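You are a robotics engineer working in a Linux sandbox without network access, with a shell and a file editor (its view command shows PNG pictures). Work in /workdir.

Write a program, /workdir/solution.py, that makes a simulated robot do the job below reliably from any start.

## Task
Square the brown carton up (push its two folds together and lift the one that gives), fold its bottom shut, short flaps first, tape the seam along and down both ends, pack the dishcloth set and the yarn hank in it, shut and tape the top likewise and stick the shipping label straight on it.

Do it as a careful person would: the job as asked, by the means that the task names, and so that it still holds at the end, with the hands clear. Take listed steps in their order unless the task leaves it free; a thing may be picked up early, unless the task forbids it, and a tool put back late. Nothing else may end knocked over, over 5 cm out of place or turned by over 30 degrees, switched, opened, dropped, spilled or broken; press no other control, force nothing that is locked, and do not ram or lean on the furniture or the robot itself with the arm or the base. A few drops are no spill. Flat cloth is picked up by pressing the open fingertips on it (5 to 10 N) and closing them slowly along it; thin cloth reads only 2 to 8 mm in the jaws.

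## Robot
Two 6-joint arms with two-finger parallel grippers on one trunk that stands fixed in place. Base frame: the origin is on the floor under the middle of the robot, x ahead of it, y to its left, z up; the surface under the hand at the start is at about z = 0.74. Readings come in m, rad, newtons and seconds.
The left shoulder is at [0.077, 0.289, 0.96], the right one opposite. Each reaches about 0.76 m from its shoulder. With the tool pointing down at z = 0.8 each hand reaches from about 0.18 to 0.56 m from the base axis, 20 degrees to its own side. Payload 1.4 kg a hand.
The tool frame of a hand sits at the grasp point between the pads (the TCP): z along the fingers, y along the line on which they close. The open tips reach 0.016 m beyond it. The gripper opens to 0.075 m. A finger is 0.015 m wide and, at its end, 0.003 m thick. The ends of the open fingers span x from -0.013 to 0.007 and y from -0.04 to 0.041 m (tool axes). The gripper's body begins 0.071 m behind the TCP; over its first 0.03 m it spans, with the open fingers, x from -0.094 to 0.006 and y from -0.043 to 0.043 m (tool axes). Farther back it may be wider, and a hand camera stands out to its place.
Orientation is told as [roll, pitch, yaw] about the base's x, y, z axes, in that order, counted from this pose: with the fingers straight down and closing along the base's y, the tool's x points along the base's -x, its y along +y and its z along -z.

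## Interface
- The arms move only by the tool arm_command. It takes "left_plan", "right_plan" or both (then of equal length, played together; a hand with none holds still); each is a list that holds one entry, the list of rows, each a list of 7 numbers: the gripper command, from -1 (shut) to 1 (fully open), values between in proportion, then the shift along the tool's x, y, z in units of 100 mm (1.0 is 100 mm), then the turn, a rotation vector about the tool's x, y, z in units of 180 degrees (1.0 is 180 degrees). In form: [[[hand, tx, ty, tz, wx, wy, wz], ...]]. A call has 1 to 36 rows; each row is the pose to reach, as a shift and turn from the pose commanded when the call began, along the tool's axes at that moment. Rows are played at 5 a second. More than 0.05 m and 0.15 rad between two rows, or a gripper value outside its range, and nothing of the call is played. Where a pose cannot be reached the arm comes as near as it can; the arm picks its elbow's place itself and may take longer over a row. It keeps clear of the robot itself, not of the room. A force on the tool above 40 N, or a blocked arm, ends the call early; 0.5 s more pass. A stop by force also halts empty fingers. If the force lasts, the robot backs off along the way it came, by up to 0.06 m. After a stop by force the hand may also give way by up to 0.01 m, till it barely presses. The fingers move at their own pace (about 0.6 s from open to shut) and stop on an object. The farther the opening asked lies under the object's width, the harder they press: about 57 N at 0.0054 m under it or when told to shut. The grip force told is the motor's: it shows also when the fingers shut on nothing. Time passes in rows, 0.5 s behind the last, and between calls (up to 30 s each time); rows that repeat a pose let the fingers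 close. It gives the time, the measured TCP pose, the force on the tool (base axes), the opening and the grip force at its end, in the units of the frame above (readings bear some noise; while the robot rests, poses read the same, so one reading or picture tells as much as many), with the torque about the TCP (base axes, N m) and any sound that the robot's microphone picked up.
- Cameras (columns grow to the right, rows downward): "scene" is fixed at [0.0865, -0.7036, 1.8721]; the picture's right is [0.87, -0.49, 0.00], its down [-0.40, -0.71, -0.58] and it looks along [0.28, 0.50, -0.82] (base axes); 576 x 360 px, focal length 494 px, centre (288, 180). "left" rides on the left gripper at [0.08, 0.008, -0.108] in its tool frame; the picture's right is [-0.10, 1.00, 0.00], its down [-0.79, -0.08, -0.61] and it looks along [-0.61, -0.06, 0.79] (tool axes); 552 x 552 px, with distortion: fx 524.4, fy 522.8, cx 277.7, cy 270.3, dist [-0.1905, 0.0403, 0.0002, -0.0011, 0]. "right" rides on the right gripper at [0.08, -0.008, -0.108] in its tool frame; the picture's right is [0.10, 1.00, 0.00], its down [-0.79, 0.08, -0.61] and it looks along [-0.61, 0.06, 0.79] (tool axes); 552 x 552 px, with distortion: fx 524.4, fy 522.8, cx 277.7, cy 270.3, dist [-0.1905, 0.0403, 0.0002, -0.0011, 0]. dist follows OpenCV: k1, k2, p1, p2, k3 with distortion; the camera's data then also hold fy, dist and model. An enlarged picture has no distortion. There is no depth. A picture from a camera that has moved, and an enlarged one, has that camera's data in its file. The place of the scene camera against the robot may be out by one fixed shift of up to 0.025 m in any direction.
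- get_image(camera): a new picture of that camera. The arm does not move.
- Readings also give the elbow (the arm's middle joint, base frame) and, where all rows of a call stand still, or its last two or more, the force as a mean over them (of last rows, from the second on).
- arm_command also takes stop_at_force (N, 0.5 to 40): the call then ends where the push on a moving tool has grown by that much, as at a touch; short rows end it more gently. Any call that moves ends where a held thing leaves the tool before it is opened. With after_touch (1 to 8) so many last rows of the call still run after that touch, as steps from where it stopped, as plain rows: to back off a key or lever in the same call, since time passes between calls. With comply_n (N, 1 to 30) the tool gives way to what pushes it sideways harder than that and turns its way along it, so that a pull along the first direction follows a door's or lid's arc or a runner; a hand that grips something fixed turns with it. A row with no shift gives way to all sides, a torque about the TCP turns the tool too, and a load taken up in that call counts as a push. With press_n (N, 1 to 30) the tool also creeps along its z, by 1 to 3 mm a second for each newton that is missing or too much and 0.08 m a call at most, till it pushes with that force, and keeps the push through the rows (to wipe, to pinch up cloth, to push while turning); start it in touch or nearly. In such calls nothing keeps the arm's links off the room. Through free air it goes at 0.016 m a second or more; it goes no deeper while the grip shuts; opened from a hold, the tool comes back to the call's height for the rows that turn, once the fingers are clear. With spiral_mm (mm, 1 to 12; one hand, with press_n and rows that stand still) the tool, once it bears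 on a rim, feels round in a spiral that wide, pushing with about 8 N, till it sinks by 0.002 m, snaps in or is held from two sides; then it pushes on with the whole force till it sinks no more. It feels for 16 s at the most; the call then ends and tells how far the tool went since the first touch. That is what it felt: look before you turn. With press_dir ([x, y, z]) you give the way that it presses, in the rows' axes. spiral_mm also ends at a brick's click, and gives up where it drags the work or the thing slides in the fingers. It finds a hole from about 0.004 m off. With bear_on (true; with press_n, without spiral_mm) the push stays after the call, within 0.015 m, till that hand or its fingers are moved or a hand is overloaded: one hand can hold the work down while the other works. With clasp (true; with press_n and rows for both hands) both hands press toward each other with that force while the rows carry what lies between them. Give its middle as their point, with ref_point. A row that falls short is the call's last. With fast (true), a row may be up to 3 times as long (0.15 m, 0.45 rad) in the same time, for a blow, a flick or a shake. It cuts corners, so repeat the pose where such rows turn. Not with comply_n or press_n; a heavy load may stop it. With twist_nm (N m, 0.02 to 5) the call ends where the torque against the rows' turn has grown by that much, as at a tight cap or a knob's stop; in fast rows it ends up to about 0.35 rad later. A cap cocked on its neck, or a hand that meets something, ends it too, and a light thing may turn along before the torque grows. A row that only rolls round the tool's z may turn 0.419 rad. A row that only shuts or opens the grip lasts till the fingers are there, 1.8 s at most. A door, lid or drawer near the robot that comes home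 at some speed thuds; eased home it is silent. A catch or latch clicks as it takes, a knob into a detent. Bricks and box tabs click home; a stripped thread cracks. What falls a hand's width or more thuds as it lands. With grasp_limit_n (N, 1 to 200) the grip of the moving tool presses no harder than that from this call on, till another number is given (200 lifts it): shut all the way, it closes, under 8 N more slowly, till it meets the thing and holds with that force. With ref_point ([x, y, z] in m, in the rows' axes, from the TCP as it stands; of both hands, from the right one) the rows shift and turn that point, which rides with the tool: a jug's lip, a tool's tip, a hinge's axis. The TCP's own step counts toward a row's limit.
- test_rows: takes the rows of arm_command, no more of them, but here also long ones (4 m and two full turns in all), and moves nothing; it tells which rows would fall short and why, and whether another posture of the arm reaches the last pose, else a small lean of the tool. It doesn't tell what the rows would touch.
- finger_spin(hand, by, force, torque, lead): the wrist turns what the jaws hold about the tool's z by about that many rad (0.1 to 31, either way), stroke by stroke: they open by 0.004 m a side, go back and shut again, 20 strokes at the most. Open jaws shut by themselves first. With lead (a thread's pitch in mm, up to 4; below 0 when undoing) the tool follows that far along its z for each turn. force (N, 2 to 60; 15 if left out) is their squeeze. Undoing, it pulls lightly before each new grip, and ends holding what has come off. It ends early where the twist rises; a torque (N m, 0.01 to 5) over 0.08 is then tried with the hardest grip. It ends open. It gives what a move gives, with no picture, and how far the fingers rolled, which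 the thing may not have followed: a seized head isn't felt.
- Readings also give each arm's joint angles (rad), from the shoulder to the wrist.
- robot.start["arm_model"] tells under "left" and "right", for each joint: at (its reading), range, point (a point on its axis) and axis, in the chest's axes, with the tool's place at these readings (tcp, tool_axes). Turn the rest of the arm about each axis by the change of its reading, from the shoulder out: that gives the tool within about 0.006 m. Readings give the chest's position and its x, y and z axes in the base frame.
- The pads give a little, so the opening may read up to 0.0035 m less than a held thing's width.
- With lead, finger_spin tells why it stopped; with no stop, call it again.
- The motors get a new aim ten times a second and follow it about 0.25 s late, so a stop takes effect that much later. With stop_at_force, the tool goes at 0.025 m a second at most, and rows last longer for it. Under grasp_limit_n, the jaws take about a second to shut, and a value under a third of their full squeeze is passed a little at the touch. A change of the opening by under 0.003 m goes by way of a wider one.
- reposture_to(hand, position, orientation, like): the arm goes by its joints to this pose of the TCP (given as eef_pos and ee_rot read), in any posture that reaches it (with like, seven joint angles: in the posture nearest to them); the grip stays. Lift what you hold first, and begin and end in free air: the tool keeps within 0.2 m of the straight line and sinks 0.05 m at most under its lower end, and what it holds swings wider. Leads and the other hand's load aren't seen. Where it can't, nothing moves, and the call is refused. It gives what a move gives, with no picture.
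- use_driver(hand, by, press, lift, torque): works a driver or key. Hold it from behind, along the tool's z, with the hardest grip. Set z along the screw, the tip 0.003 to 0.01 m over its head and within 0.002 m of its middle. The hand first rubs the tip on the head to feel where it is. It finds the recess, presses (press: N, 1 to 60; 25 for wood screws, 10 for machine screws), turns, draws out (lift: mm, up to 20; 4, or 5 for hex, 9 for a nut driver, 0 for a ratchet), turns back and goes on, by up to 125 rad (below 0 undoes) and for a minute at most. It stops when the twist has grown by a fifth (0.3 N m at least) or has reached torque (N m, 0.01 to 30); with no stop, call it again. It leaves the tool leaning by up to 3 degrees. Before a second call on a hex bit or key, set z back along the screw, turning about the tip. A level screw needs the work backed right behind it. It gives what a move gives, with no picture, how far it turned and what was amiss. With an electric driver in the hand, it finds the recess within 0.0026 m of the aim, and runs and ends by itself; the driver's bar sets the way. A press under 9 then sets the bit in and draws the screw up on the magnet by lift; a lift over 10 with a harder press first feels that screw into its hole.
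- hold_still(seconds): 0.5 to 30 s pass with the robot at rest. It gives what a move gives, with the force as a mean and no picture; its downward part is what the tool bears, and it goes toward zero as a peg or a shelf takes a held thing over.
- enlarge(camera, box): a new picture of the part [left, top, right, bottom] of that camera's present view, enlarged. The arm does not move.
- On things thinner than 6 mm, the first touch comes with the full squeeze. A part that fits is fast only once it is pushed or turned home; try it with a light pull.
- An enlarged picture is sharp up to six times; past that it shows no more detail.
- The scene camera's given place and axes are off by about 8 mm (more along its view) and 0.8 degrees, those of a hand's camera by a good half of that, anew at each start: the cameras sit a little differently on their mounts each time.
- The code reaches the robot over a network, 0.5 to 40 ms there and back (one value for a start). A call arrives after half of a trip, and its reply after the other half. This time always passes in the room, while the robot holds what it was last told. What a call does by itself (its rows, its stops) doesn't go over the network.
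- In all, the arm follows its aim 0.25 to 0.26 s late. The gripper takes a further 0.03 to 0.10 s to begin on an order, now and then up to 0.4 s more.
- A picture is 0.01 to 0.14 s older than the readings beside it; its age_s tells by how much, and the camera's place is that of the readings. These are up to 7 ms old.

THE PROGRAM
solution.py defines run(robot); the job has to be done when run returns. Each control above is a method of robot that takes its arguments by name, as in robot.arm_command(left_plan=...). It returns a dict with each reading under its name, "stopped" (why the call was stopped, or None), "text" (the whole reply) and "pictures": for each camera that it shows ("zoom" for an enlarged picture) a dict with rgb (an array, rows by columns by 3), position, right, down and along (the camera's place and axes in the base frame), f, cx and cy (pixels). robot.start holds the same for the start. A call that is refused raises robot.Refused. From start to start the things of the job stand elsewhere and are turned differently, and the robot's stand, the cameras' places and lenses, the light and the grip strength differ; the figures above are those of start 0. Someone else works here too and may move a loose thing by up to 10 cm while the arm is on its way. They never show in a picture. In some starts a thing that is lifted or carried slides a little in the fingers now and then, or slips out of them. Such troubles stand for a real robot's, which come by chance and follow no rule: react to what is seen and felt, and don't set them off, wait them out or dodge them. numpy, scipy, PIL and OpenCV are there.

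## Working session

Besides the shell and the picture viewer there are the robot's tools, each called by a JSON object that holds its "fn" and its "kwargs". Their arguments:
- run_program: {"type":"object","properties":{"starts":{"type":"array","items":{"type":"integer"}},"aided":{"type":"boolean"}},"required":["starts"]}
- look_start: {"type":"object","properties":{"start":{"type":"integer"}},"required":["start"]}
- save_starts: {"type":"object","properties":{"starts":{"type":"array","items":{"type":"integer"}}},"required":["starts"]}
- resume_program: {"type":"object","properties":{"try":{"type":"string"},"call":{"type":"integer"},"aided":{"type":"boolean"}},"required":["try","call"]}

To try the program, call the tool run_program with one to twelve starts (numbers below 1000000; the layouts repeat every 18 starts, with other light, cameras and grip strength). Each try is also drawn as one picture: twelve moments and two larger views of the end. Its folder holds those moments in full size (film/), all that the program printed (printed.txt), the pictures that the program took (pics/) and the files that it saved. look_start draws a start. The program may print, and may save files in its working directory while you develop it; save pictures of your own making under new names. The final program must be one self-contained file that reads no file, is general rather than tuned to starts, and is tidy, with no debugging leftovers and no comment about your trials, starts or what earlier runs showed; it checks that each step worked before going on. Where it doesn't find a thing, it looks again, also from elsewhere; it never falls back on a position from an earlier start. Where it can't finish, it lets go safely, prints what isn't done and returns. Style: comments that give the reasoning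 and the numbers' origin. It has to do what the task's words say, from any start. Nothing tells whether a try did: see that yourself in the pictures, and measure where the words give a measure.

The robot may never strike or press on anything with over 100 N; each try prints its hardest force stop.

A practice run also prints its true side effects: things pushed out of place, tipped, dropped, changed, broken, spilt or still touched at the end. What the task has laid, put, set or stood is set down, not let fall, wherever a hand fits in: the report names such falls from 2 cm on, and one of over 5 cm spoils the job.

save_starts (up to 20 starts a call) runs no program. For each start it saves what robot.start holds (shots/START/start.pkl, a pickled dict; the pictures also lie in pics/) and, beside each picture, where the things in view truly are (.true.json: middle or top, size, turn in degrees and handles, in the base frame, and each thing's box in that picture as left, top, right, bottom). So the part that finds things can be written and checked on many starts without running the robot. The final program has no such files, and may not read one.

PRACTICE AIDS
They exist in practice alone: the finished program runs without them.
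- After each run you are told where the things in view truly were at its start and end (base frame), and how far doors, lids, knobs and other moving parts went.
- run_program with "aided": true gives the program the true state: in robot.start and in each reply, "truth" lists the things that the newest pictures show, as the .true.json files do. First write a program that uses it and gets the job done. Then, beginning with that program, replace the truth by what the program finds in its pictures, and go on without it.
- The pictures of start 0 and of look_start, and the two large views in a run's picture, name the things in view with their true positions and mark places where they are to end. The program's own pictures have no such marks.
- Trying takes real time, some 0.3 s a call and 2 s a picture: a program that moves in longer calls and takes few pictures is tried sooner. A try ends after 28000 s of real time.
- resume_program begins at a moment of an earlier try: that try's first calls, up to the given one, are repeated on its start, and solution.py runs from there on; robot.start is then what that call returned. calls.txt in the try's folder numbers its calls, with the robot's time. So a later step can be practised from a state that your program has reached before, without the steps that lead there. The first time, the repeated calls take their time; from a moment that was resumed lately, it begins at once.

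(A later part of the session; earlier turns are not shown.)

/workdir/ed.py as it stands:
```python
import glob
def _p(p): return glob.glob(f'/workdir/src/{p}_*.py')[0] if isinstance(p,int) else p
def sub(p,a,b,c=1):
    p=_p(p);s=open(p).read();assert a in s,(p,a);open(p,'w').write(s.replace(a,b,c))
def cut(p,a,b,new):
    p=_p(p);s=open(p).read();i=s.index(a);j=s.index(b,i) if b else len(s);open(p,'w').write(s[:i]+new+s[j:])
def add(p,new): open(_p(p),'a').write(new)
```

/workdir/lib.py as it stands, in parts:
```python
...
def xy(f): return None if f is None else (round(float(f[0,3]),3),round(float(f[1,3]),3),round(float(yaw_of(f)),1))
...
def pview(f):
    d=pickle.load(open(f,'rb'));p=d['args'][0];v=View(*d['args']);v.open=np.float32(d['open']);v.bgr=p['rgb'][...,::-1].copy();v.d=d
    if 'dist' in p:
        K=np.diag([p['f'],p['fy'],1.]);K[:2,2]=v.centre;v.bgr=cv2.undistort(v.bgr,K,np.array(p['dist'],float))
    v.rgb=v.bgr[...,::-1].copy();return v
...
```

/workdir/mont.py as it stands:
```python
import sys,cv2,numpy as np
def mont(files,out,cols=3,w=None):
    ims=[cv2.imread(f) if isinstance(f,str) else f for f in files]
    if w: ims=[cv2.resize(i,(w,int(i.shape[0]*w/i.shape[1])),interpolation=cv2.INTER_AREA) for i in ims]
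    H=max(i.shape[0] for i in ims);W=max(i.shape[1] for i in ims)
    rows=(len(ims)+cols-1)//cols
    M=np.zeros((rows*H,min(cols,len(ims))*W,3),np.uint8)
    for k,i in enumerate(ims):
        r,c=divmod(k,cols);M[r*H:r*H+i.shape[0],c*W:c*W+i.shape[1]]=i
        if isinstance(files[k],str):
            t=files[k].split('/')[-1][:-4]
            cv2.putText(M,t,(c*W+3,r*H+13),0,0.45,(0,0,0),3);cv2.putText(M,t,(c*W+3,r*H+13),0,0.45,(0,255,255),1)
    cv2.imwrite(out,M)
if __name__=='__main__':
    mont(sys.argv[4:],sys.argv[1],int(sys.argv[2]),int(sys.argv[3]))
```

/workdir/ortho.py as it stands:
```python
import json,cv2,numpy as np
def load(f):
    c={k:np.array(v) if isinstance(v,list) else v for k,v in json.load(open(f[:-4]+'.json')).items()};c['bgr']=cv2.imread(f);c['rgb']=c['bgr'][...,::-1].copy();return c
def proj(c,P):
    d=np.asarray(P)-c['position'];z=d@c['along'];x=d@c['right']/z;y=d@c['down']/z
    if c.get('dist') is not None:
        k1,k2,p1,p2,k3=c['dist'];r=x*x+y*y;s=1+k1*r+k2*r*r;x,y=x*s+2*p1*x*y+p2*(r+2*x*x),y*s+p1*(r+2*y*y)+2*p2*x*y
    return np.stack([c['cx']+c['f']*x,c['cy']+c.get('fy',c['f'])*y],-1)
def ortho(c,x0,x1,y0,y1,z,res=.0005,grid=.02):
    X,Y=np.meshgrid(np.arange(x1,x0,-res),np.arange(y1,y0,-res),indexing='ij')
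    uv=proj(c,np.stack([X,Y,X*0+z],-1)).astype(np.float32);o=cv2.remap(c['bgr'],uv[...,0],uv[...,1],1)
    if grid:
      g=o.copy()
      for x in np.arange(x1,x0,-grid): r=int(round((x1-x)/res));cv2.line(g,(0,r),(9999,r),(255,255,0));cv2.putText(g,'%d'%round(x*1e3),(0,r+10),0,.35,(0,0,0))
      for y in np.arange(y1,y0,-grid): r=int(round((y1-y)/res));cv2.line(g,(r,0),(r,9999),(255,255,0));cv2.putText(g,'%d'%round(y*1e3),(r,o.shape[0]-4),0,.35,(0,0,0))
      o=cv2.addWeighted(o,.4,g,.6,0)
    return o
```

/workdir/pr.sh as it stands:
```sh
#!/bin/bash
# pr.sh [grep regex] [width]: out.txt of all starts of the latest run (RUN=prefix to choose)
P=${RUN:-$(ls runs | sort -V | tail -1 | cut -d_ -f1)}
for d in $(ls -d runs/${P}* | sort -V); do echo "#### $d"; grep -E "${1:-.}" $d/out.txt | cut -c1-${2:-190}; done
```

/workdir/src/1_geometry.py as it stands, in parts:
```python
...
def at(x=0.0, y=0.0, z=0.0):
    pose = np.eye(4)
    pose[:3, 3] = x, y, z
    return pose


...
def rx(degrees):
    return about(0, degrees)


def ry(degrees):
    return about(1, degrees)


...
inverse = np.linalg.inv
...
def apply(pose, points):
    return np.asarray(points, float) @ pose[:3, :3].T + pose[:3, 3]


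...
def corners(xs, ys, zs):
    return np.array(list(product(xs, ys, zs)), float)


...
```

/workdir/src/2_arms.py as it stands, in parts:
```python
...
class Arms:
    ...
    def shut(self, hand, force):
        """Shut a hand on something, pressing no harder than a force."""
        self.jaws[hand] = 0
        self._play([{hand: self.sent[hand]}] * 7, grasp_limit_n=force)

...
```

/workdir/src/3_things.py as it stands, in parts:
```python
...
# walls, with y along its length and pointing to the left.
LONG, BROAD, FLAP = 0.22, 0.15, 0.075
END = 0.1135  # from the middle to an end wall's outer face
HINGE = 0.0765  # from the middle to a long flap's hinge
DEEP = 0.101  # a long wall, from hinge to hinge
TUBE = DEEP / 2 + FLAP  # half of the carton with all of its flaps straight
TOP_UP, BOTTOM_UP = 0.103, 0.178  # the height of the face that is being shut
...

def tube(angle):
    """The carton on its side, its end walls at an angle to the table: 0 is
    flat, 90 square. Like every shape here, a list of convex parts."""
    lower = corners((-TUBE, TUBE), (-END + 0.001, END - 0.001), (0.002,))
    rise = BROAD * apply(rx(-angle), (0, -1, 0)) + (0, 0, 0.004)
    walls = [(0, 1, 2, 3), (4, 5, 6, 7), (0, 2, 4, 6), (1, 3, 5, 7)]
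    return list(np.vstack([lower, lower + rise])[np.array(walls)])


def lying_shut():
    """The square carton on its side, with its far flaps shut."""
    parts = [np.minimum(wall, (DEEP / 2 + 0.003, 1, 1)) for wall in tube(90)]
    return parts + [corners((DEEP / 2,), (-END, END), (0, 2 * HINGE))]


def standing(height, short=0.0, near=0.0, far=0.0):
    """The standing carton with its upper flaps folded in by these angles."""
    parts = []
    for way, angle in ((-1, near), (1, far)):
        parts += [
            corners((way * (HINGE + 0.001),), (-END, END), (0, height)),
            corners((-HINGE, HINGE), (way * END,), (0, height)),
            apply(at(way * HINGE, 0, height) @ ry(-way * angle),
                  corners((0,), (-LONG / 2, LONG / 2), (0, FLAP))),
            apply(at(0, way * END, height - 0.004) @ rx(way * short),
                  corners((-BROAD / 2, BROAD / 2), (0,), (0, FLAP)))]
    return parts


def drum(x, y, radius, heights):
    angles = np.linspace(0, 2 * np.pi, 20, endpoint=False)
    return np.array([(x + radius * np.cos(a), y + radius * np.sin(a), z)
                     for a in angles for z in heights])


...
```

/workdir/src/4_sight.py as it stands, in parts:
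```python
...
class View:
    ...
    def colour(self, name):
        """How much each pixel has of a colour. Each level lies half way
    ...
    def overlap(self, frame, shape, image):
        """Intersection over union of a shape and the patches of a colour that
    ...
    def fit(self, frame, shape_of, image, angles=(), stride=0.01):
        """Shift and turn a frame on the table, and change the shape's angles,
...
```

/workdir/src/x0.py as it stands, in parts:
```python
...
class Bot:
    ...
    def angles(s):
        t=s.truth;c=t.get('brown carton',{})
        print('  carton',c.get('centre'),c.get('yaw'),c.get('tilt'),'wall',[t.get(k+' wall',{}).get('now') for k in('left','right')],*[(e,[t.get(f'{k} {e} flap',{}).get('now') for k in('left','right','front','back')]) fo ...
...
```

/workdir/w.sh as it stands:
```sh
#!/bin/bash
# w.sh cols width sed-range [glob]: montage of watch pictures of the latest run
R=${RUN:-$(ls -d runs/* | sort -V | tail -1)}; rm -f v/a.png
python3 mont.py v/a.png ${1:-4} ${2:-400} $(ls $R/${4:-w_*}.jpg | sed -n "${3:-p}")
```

View /workdir/v/a.png

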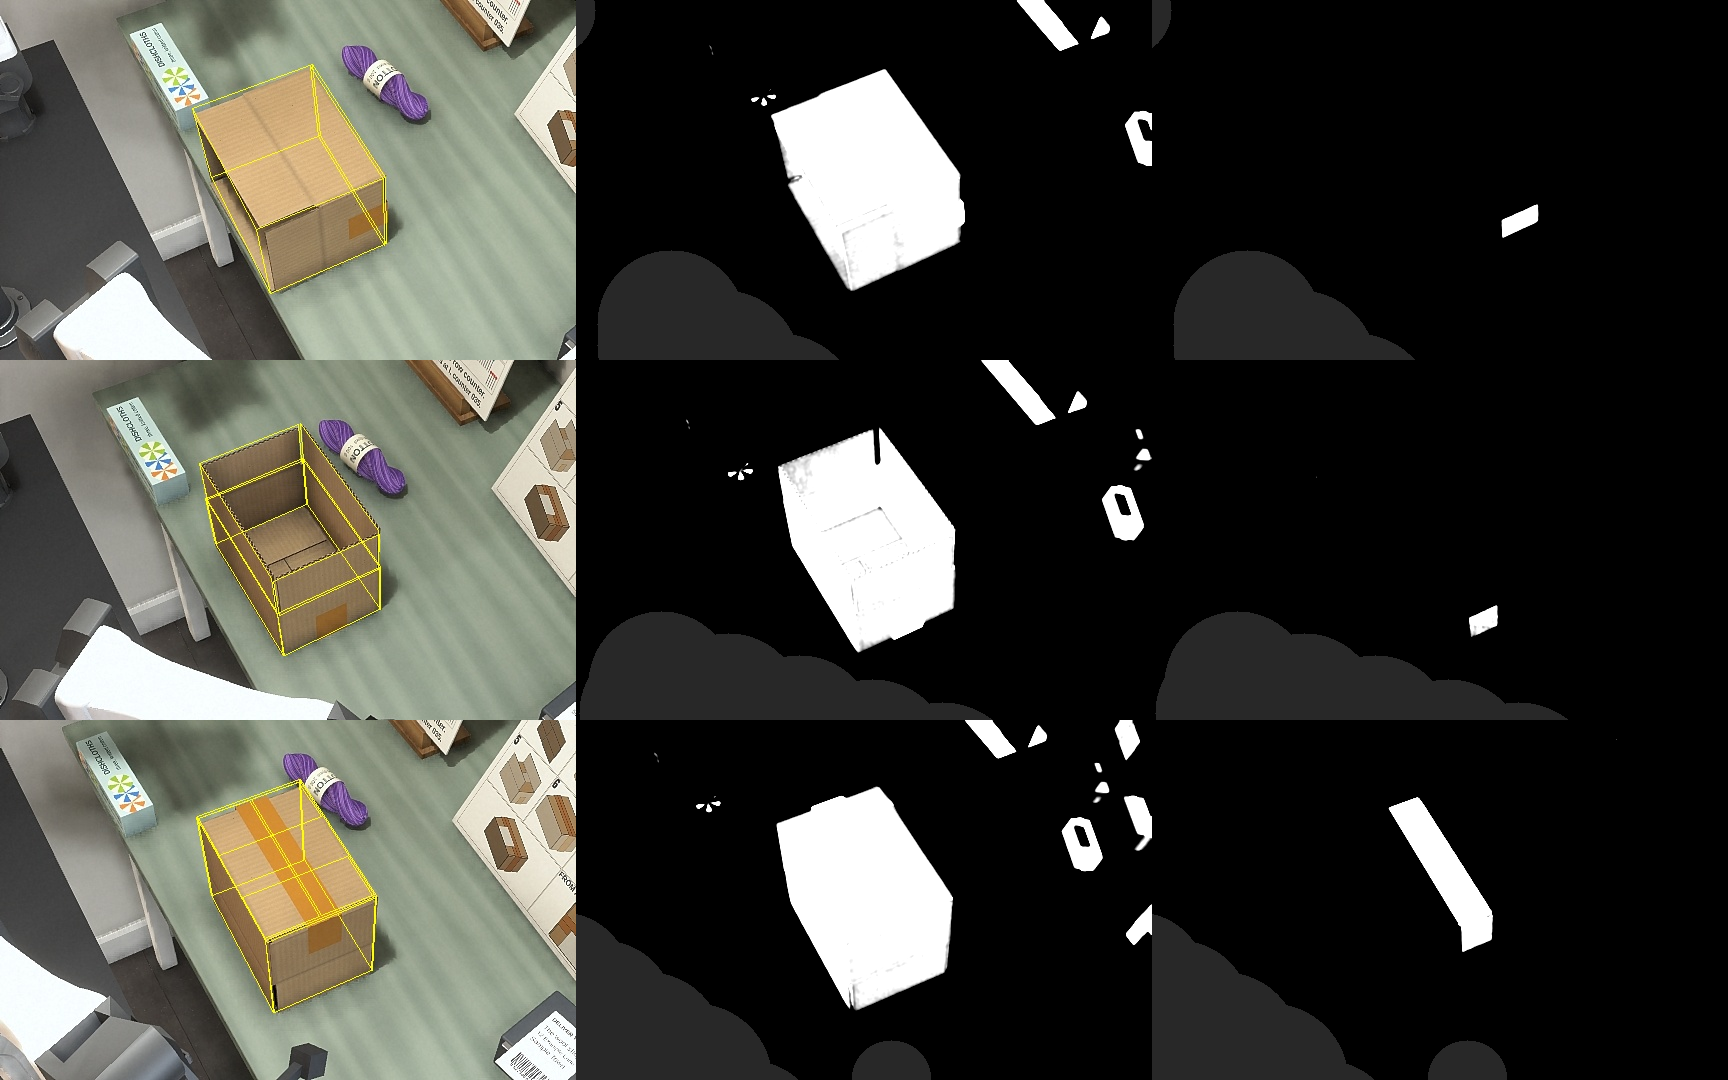

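```bash
cd /workdir && python3 - <<'E'
from lib import *
v=pview('runs/057_start0/dbg_282_carton.pkl')
for k,t in v.d['truth'].items(): print(k,t.get('size'),t.get('centre'))
a=cv2.resize(v.bgr[50:160,180:360],None,fx=4,fy=4,interpolation=cv2.INTER_CUBIC)
v=pview('runs/058_start0/dbg_295_carton.pkl')
b=cv2.resize(v.bgr[50:160,180:360],None,fx=4,fy=4,interpolation=cv2.INTER_CUBIC)
cv2.imwrite('v/a.png',np.hstack([a,b]))
E
```

```text
brown carton [0.22, 0.101, 0.004] [0.341, -0.016, 0.866]
dishcloth set [0.19, 0.055, 0.05] [0.301, 0.369, 0.765]
inside [0.208, 0.138] None
yarn hank [0.188, 0.052, 0.052] [0.593, 0.2, 0.766]
shipping label [0.076, 0.114, 0.0] [0.598, -0.387, 0.815]
left bottom flap None [0.421, 0.055, 0.913]
left wall None [0.422, 0.094, 0.866]
back bottom flap None [0.457, -0.019, 0.917]
red tape gun [0.307, 0.125, 0.058] [0.403, -0.514, 0.769]
front bottom flap None [0.38, -0.017, 0.917]
left top flap None [0.422, 0.094, 0.782]
back wall None [0.495, -0.021, 0.866]
right bottom flap None [0.416, -0.092, 0.913]
back top flap None [0.495, -0.021, 0.778]
front top flap None [0.342, -0.016, 0.778]
right wall None [0.415, -0.13, 0.866]
right top flap None [0.414, -0.13, 0.782]
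label feeder [0.12, 0.118, 0.075] [0.624, -0.381, 0.777]
```

View /workdir/v/a.png

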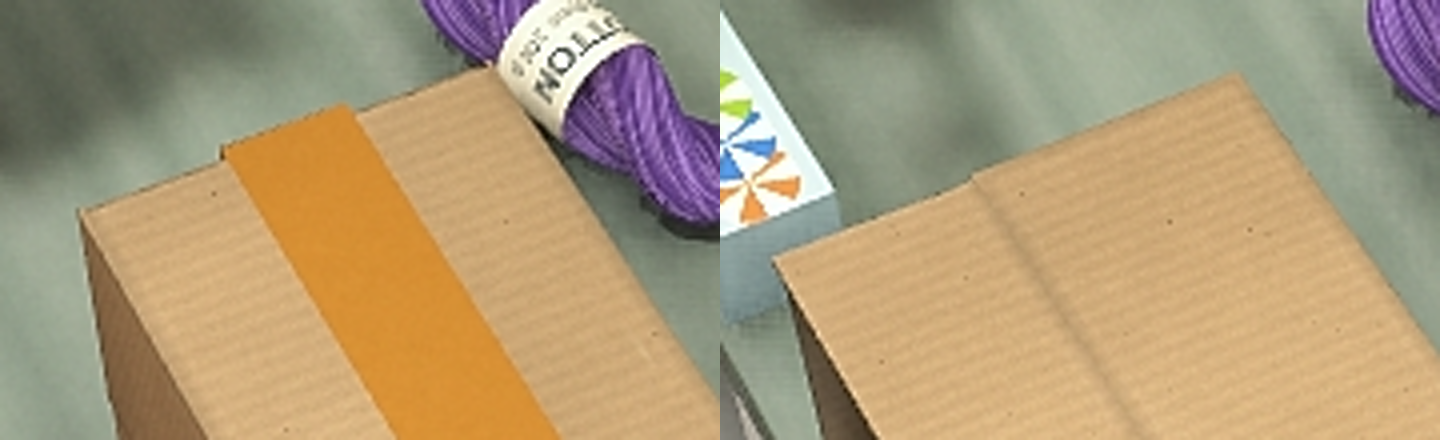

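```bash
cd /workdir && python3 - <<'E'
from ed import *
cut(3,"def tube(angle):","def drum(",'''def tube(angle):
    """The carton on its side, its end walls at an angle to the table: 0 is
    flat, 90 square. Like every shape here, a list of convex parts."""
    lower = corners((-TUBE, TUBE), (-LONG / 2, LONG / 2), (0, BOARD))
    upper = lower + apply(rx(-angle), (0, -BROAD, 0)) + (0, 0, BOARD)
    return [lower, upper] + [
        apply(at(0, way * LONG / 2, BOARD) @ rx(-angle),
              corners((BOARD - TUBE, TUBE - BOARD), (-BROAD, 0), (0, way * BOARD)))
        for way in (-1, 1)]


def lying_shut():
    """The square carton on its side, with its far flaps shut."""
    parts = [np.minimum(wall, (DEEP / 2, 1, 1)) for wall in tube(90)]
    return parts + [corners((DEEP / 2 + BOARD,), (-SLOT, SLOT), (BOARD, BROAD + BOARD))]


def standing(height, short=0.0, near=0.0, far=0.0):
    """The standing carton with its upper flaps folded in by these angles."""
    floor = corners((-HINGE, HINGE), (-SLOT, SLOT), (0,))
    parts = [floor] if height == TOP_UP else []
    for way, angle in ((-1, near), (1, far)):
        parts += [
            corners((way * (HINGE + 0.002),), (-SLOT, SLOT), (0, height - 0.002)),
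            corners((-BROAD / 2, BROAD / 2), (way * END,), (BOARD, height - 0.006)),
            apply(at(way * HINGE, 0, height - 0.001) @ ry(-way * angle),
                  corners((-0.002, 0.002), (-SLOT, SLOT), (0, FLAP))),
            apply(at(0, way * (END - 0.002), height - 0.005) @ rx(way * short),
                  corners((-BROAD / 2, BROAD / 2), (-0.002, 0.002), (0, FLAP)))]
    return parts


''')
sub(3,"LONG, BROAD, FLAP = 0.22, 0.15, 0.075\nEND = 0.1135  # from the middle to an end wall's outer face","LONG, BROAD, FLAP, BOARD = 0.22, 0.15, 0.075, 0.0035\nEND = LONG / 2 + BOARD  # from the middle to an end wall's outer face\nSLOT = 0.109  # from the middle to a long flap's end")
E
python3 - <<'E'
from lib import *
for f,sh,a in(('057_start0/dbg_282',partial(standing,BOTTOM_UP,90,90,90),()),('057_start0/dbg_271',partial(standing,BOTTOM_UP,90,90,90),()),('058_start0/dbg_295',lying_shut,()),('058_start0/dbg_306',partial(standing,TOP_UP),()),('053_start0/dbg_160',tube,(88,)),('053_start0/dbg_147',tube,(45,)),('053_start0/dbg_171',partial(standing,BOTTOM_UP),()),('055_start0/dbg_209',partial(standing,BOTTOM_UP,88),(52,52)),('053_start0/dbg_212',partial(standing,BOTTOM_UP,88),(52,52)),('055_start0/dbg_220',partial(standing,BOTTOM_UP,88),(52,52))):
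    v=pview(f'runs/{f}_carton.pkl');b=v.colour('board');fr,be=v.fit(v.d['frames'][0],sh,b,a);t=v.d['truth']['brown carton']
    print(f,xy(fr),be,'%.3f'%v.overlap(fr,sh(*be),b),apply(inverse(fr),t['centre']),t['yaw'])
E
W='pack:\d+>pack:\d+$ 6' python3 build.py 11 runs/057_start0/ck9
```

```text
057_start0/dbg_282 (0.421, -0.013, -3.4) [] 0.967 [-0.08  -0.008  0.126] -91.9
057_start0/dbg_271 (0.424, -0.009, 57.1) [] 0.968 [-0.082  0.004  0.126] -34.9
058_start0/dbg_295 (0.405, 0.054, -1.2) [] 0.956 [-0.002 -0.005  0.155] -88.9
058_start0/dbg_306 (0.405, 0.049, 0.3) [] 0.950 [0.074 0.001 0.052] -88.9
053_start0/dbg_160 (0.439, 0.074, 2.5) [82.895] 0.978 [-0.003 -0.006  0.002] -86.9
053_start0/dbg_147 (0.433, 0.047, 1.1) [31.273] 0.970 [-0.002  0.002  0.002] -87.9
053_start0/dbg_171 (0.418, -0.02, -0.9) [] 0.939 [-0.079 -0.     0.126] -89.9
055_start0/dbg_209 (0.415, -0.014, -2.7) [59.106 57.304] 0.956 [-0.08  -0.005  0.126] -90.9
053_start0/dbg_212 (0.456, -0.007, -9.5) [94.955 34.8  ] 0.918 [-0.079 -0.005  0.126] -97.9
055_start0/dbg_220 (0.423, -0.008, 57.4) [ 71.932 115.926] 0.964 [-0.082  0.005  0.126] -34.9
```

{"fn": "resume_program", "kwargs": {"try": "057_start0", "call": 283, "aided": true}}

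```text
start 0: the program ran to its end; ended at 735 s after 54 calls; force stops 0; side effects: none; picture: runs/059_start0/film.png
truly, at the start (base frame, m): brown carton middle [0.488, -0.075, 0.742], turned -70.0 degrees; dishcloth set middle [0.402, 0.171, 0.765], turned -100.0 degrees; brown carton inside top [0.446, -0.09, 0.818], turned -70.0 degrees; yarn hank middle [0.6, 0.201, 0.766], turned -78.0 degrees; shipping label middle [0.603, -0.386, 0.815], turned -78.0 degrees; brown carton front bottom flap middle [0.404, -0.104, 0.742], turned to 0.0 degrees (shut 90.0, open 0.0); brown carton back bottom flap middle [0.454, -0.246, 0.751], turned to 0.0 degrees (shut 90.0, open 0.0); brown carton left bottom flap middle [0.396, -0.07, 0.748], turned to 0.0 degrees (shut 90.0, open 0.0); brown carton back wall middle [0.538, -0.216, 0.751], turned to 178.0 degrees (shut 90.0, open 0.0); brown carton left wall middle [0.476, -0.042, 0.748], turned to 2.0 degrees (shut 90.0, open 0.0); brown carton front top flap middle [0.571, -0.045, 0.742], turned to 0.0 degrees (shut 90.0, open 0.0); brown carton left top flap middle [0.556, -0.013, 0.748], turned to 0.0 degrees (shut 90.0, open 0.0); brown carton back top flap middle [0.622, -0.186, 0.751], turned to 0.0 degrees (shut 90.0, open 0.0); label feeder middle [0.629, -0.38, 0.777], turned -78.0 degrees; red tape gun middle [0.419, -0.508, 0.769], turned -74.0 degrees
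truly, at the end (base frame, m): brown carton middle [0.485, 0.052, 0.792], turned -89.0 degrees; dishcloth set middle [0.308, 0.371, 0.765], turned 91.0 degrees; yarn hank middle [0.6, 0.201, 0.766], turned -78.0 degrees; shipping label middle [0.603, -0.386, 0.815], turned -78.0 degrees; brown carton left top flap middle [0.407, 0.162, 0.877], turned to 1.5 degrees (shut 90.0, open 0.0); red tape gun middle [0.408, -0.512, 0.769], turned -88.0 degrees; brown carton back top flap middle [0.333, 0.05, 0.881], turned to 1.3 degrees (shut 90.0, open 0.0); brown carton left wall middle [0.407, 0.163, 0.792], turned to 90.0 degrees (shut 90.0, open 0.0); brown carton front top flap middle [0.486, 0.052, 0.881], turned to -1.2 degrees (shut 90.0, open 0.0); brown carton back wall middle [0.332, 0.05, 0.792], turned to 90.0 degrees (shut 90.0, open 0.0); brown carton left bottom flap middle [0.408, 0.125, 0.746], turned to 89.8 degrees (shut 90.0, open 0.0)
truly, parts that move: brown carton front bottom flap turns from 90 (shut) to 0 (open) degrees: 0 at the start, 0 to 90.2 on the way, 90.1 at the end; brown carton back bottom flap turns from 90 (shut) to 0 (open) degrees: 0 at the start, 0 to 90.2 on the way, 90.1 at the end; brown carton left bottom flap turns from 90 (shut) to 0 (open) degrees: 0 at the start, 0 to 89.9 on the way, 89.8 at the end; brown carton back wall turns from 90 (shut) to 0 (open) degrees: 178 at the start, 90 to 178 on the way, 90 at the end; brown carton left wall turns from 90 (shut) to 0 (open) degrees: 2 at the start, 2 to 90 on the way, 90 at the end; brown carton front top flap turns from 90 (shut) to 0 (open) degrees: 0 at the start, -1.3 to 1.1 on the way, -1.2 at the end; brown carton left top flap turns from 90 (shut) to 0 (open) degrees: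 0 at the start, 0 to 3.7 on the way, 1.5 at the end; brown carton back top flap turns from 90 (shut) to 0 (open) degrees: 0 at the start, -0.1 to 1.5 on the way, 1.3 at the end
```

```bash
cd /workdir && ./pr.sh . 250 | sed 's/ r\[.*T mid/ mid/' | tail -n +10; ./w.sh 5 320
```

```text
[306] carton (0.406, 0.049, -0.0) [] iou 0.949 T fw[.479,.05,.792]-89 t90 wall 90 b[90,-,90,90] t[2,1,-1,1]
[307] == STEP 10 packing the dishcloth set t 683.3 cpu 6
[307]  choose _best_hold:1259 l [0.0, (0.0, 0.0, 180.0)] spare 0.39 gap 0.051 robot 0.0s
[307]  choose _best_hold:1259 l [0.0, (0.0, 0.0, 180.0)] spare 0.39 gap 0.051 robot 0.0s
[309] find dishcloth set hand None ('T', [0.301, 0.369, 0.765], 91.1, 0, '')
[311] find dishcloth set scene (0.303, 0.372, -90.0) ('T', [0.301, 0.369, 0.765], 91.1, 0, '')
[312] find dishcloth set scene (0.303, 0.368, -89.0) ('T', [0.301, 0.369, 0.765], 91.1, 0, '')
[312]  choose _best_hold:1259 l [0.0, (0.0, 0.0, 180.0)] spare 0.42 gap 0.051 robot 0.0s
[314] find dishcloth set hand None ('T', [0.301, 0.369, 0.765], 91.1, 0, '')
[316] find dishcloth set scene (0.303, 0.372, -89.0) ('T', [0.301, 0.369, 0.765], 91.1, 0, '')
[317] find dishcloth set scene (0.303, 0.368, -89.0) ('T', [0.301, 0.369, 0.765], 91.1, 0, '')
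[317]  choose _best_hold:1259 l [0.0, (0.0, 0.0, 180.0)] spare 0.42 gap 0.051 robot 0.0s
[319] find dishcloth set hand None ('T', [0.301, 0.369, 0.765], 91.1, 0, '')
[321] find dishcloth set scene (0.303, 0.368, -89.0) ('T', [0.301, 0.369, 0.765], 91.1, 0, '')
[322] find dishcloth set scene (0.303, 0.368, -89.0) ('T', [0.301, 0.369, 0.765], 91.1, 0, '')
[322]  choose _best_hold:1259 l [0.0, (0.0, 0.0, 180.0)] spare 0.42 gap 0.051 robot 0.0s
[324] find dishcloth set hand None ('T', [0.301, 0.369, 0.765], 91.1, 0, '')
[326] find dishcloth set scene (0.303, 0.372, -89.0) ('T', [0.301, 0.369, 0.765], 91.1, 0, '')
[327] find dishcloth set scene (0.303, 0.368, -89.0) ('T', [0.301, 0.369, 0.765], 91.1, 0, '')
[327]  choose _best_hold:1259 l [0.0, (0.0, 0.0, 180.0)] spare 0.42 gap 0.051 robot 0.0s
[329] find dishcloth set hand None ('T', [0.301, 0.369, 0.765], 91.1, 0, '')
[331] find dishcloth set scene (0.303, 0.368, -89.0) ('T', [0.301, 0.369, 0.765], 91.1, 0, '')
[332] find dishcloth set scene (0.303, 0.368, -89.0) ('T', [0.301, 0.369, 0.765], 91.1, 0, '')
[332]  choose _best_hold:1259 l [0.0, (0.0, 0.0, 180.0)] spare 0.42 gap 0.051 robot 0.0s
[334] find dishcloth set hand None ('T', [0.301, 0.369, 0.765], 91.1, 0, '')
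[336] find dishcloth set scene (0.303, 0.372, -89.0) ('T', [0.301, 0.369, 0.765], 91.1, 0, '')
[337] find dishcloth set scene (0.303, 0.368, -89.0) ('T', [0.301, 0.369, 0.765], 91.1, 0, '')
[337] == FAILED Setback('the hand did not get over the dishcloth set') T fw[.479,.05,.792]-89 t90 wall 90 b[90,-,-,-] t[2,-,-1,1] 
ls: cannot access 'runs/059_start0/w_*.jpg': No such file or directory
Traceback (most recent call last):
  File "/workdir/mont.py", line 15, in <module>
    mont(sys.argv[4:],sys.argv[1],int(sys.argv[2]),int(sys.argv[3]))
    ~~~~^^^^^^^^^^^^^^^^^^^^^^^^^^^^^^^^^^^^^^^^^^^^^^^^^^^^^^^^^^^^
  File "/workdir/mont.py", line 5, in mont
    H=max(i.shape[0] for i in ims);W=max(i.shape[1] for i in ims)
ValueError: max() iterable argument is empty
```

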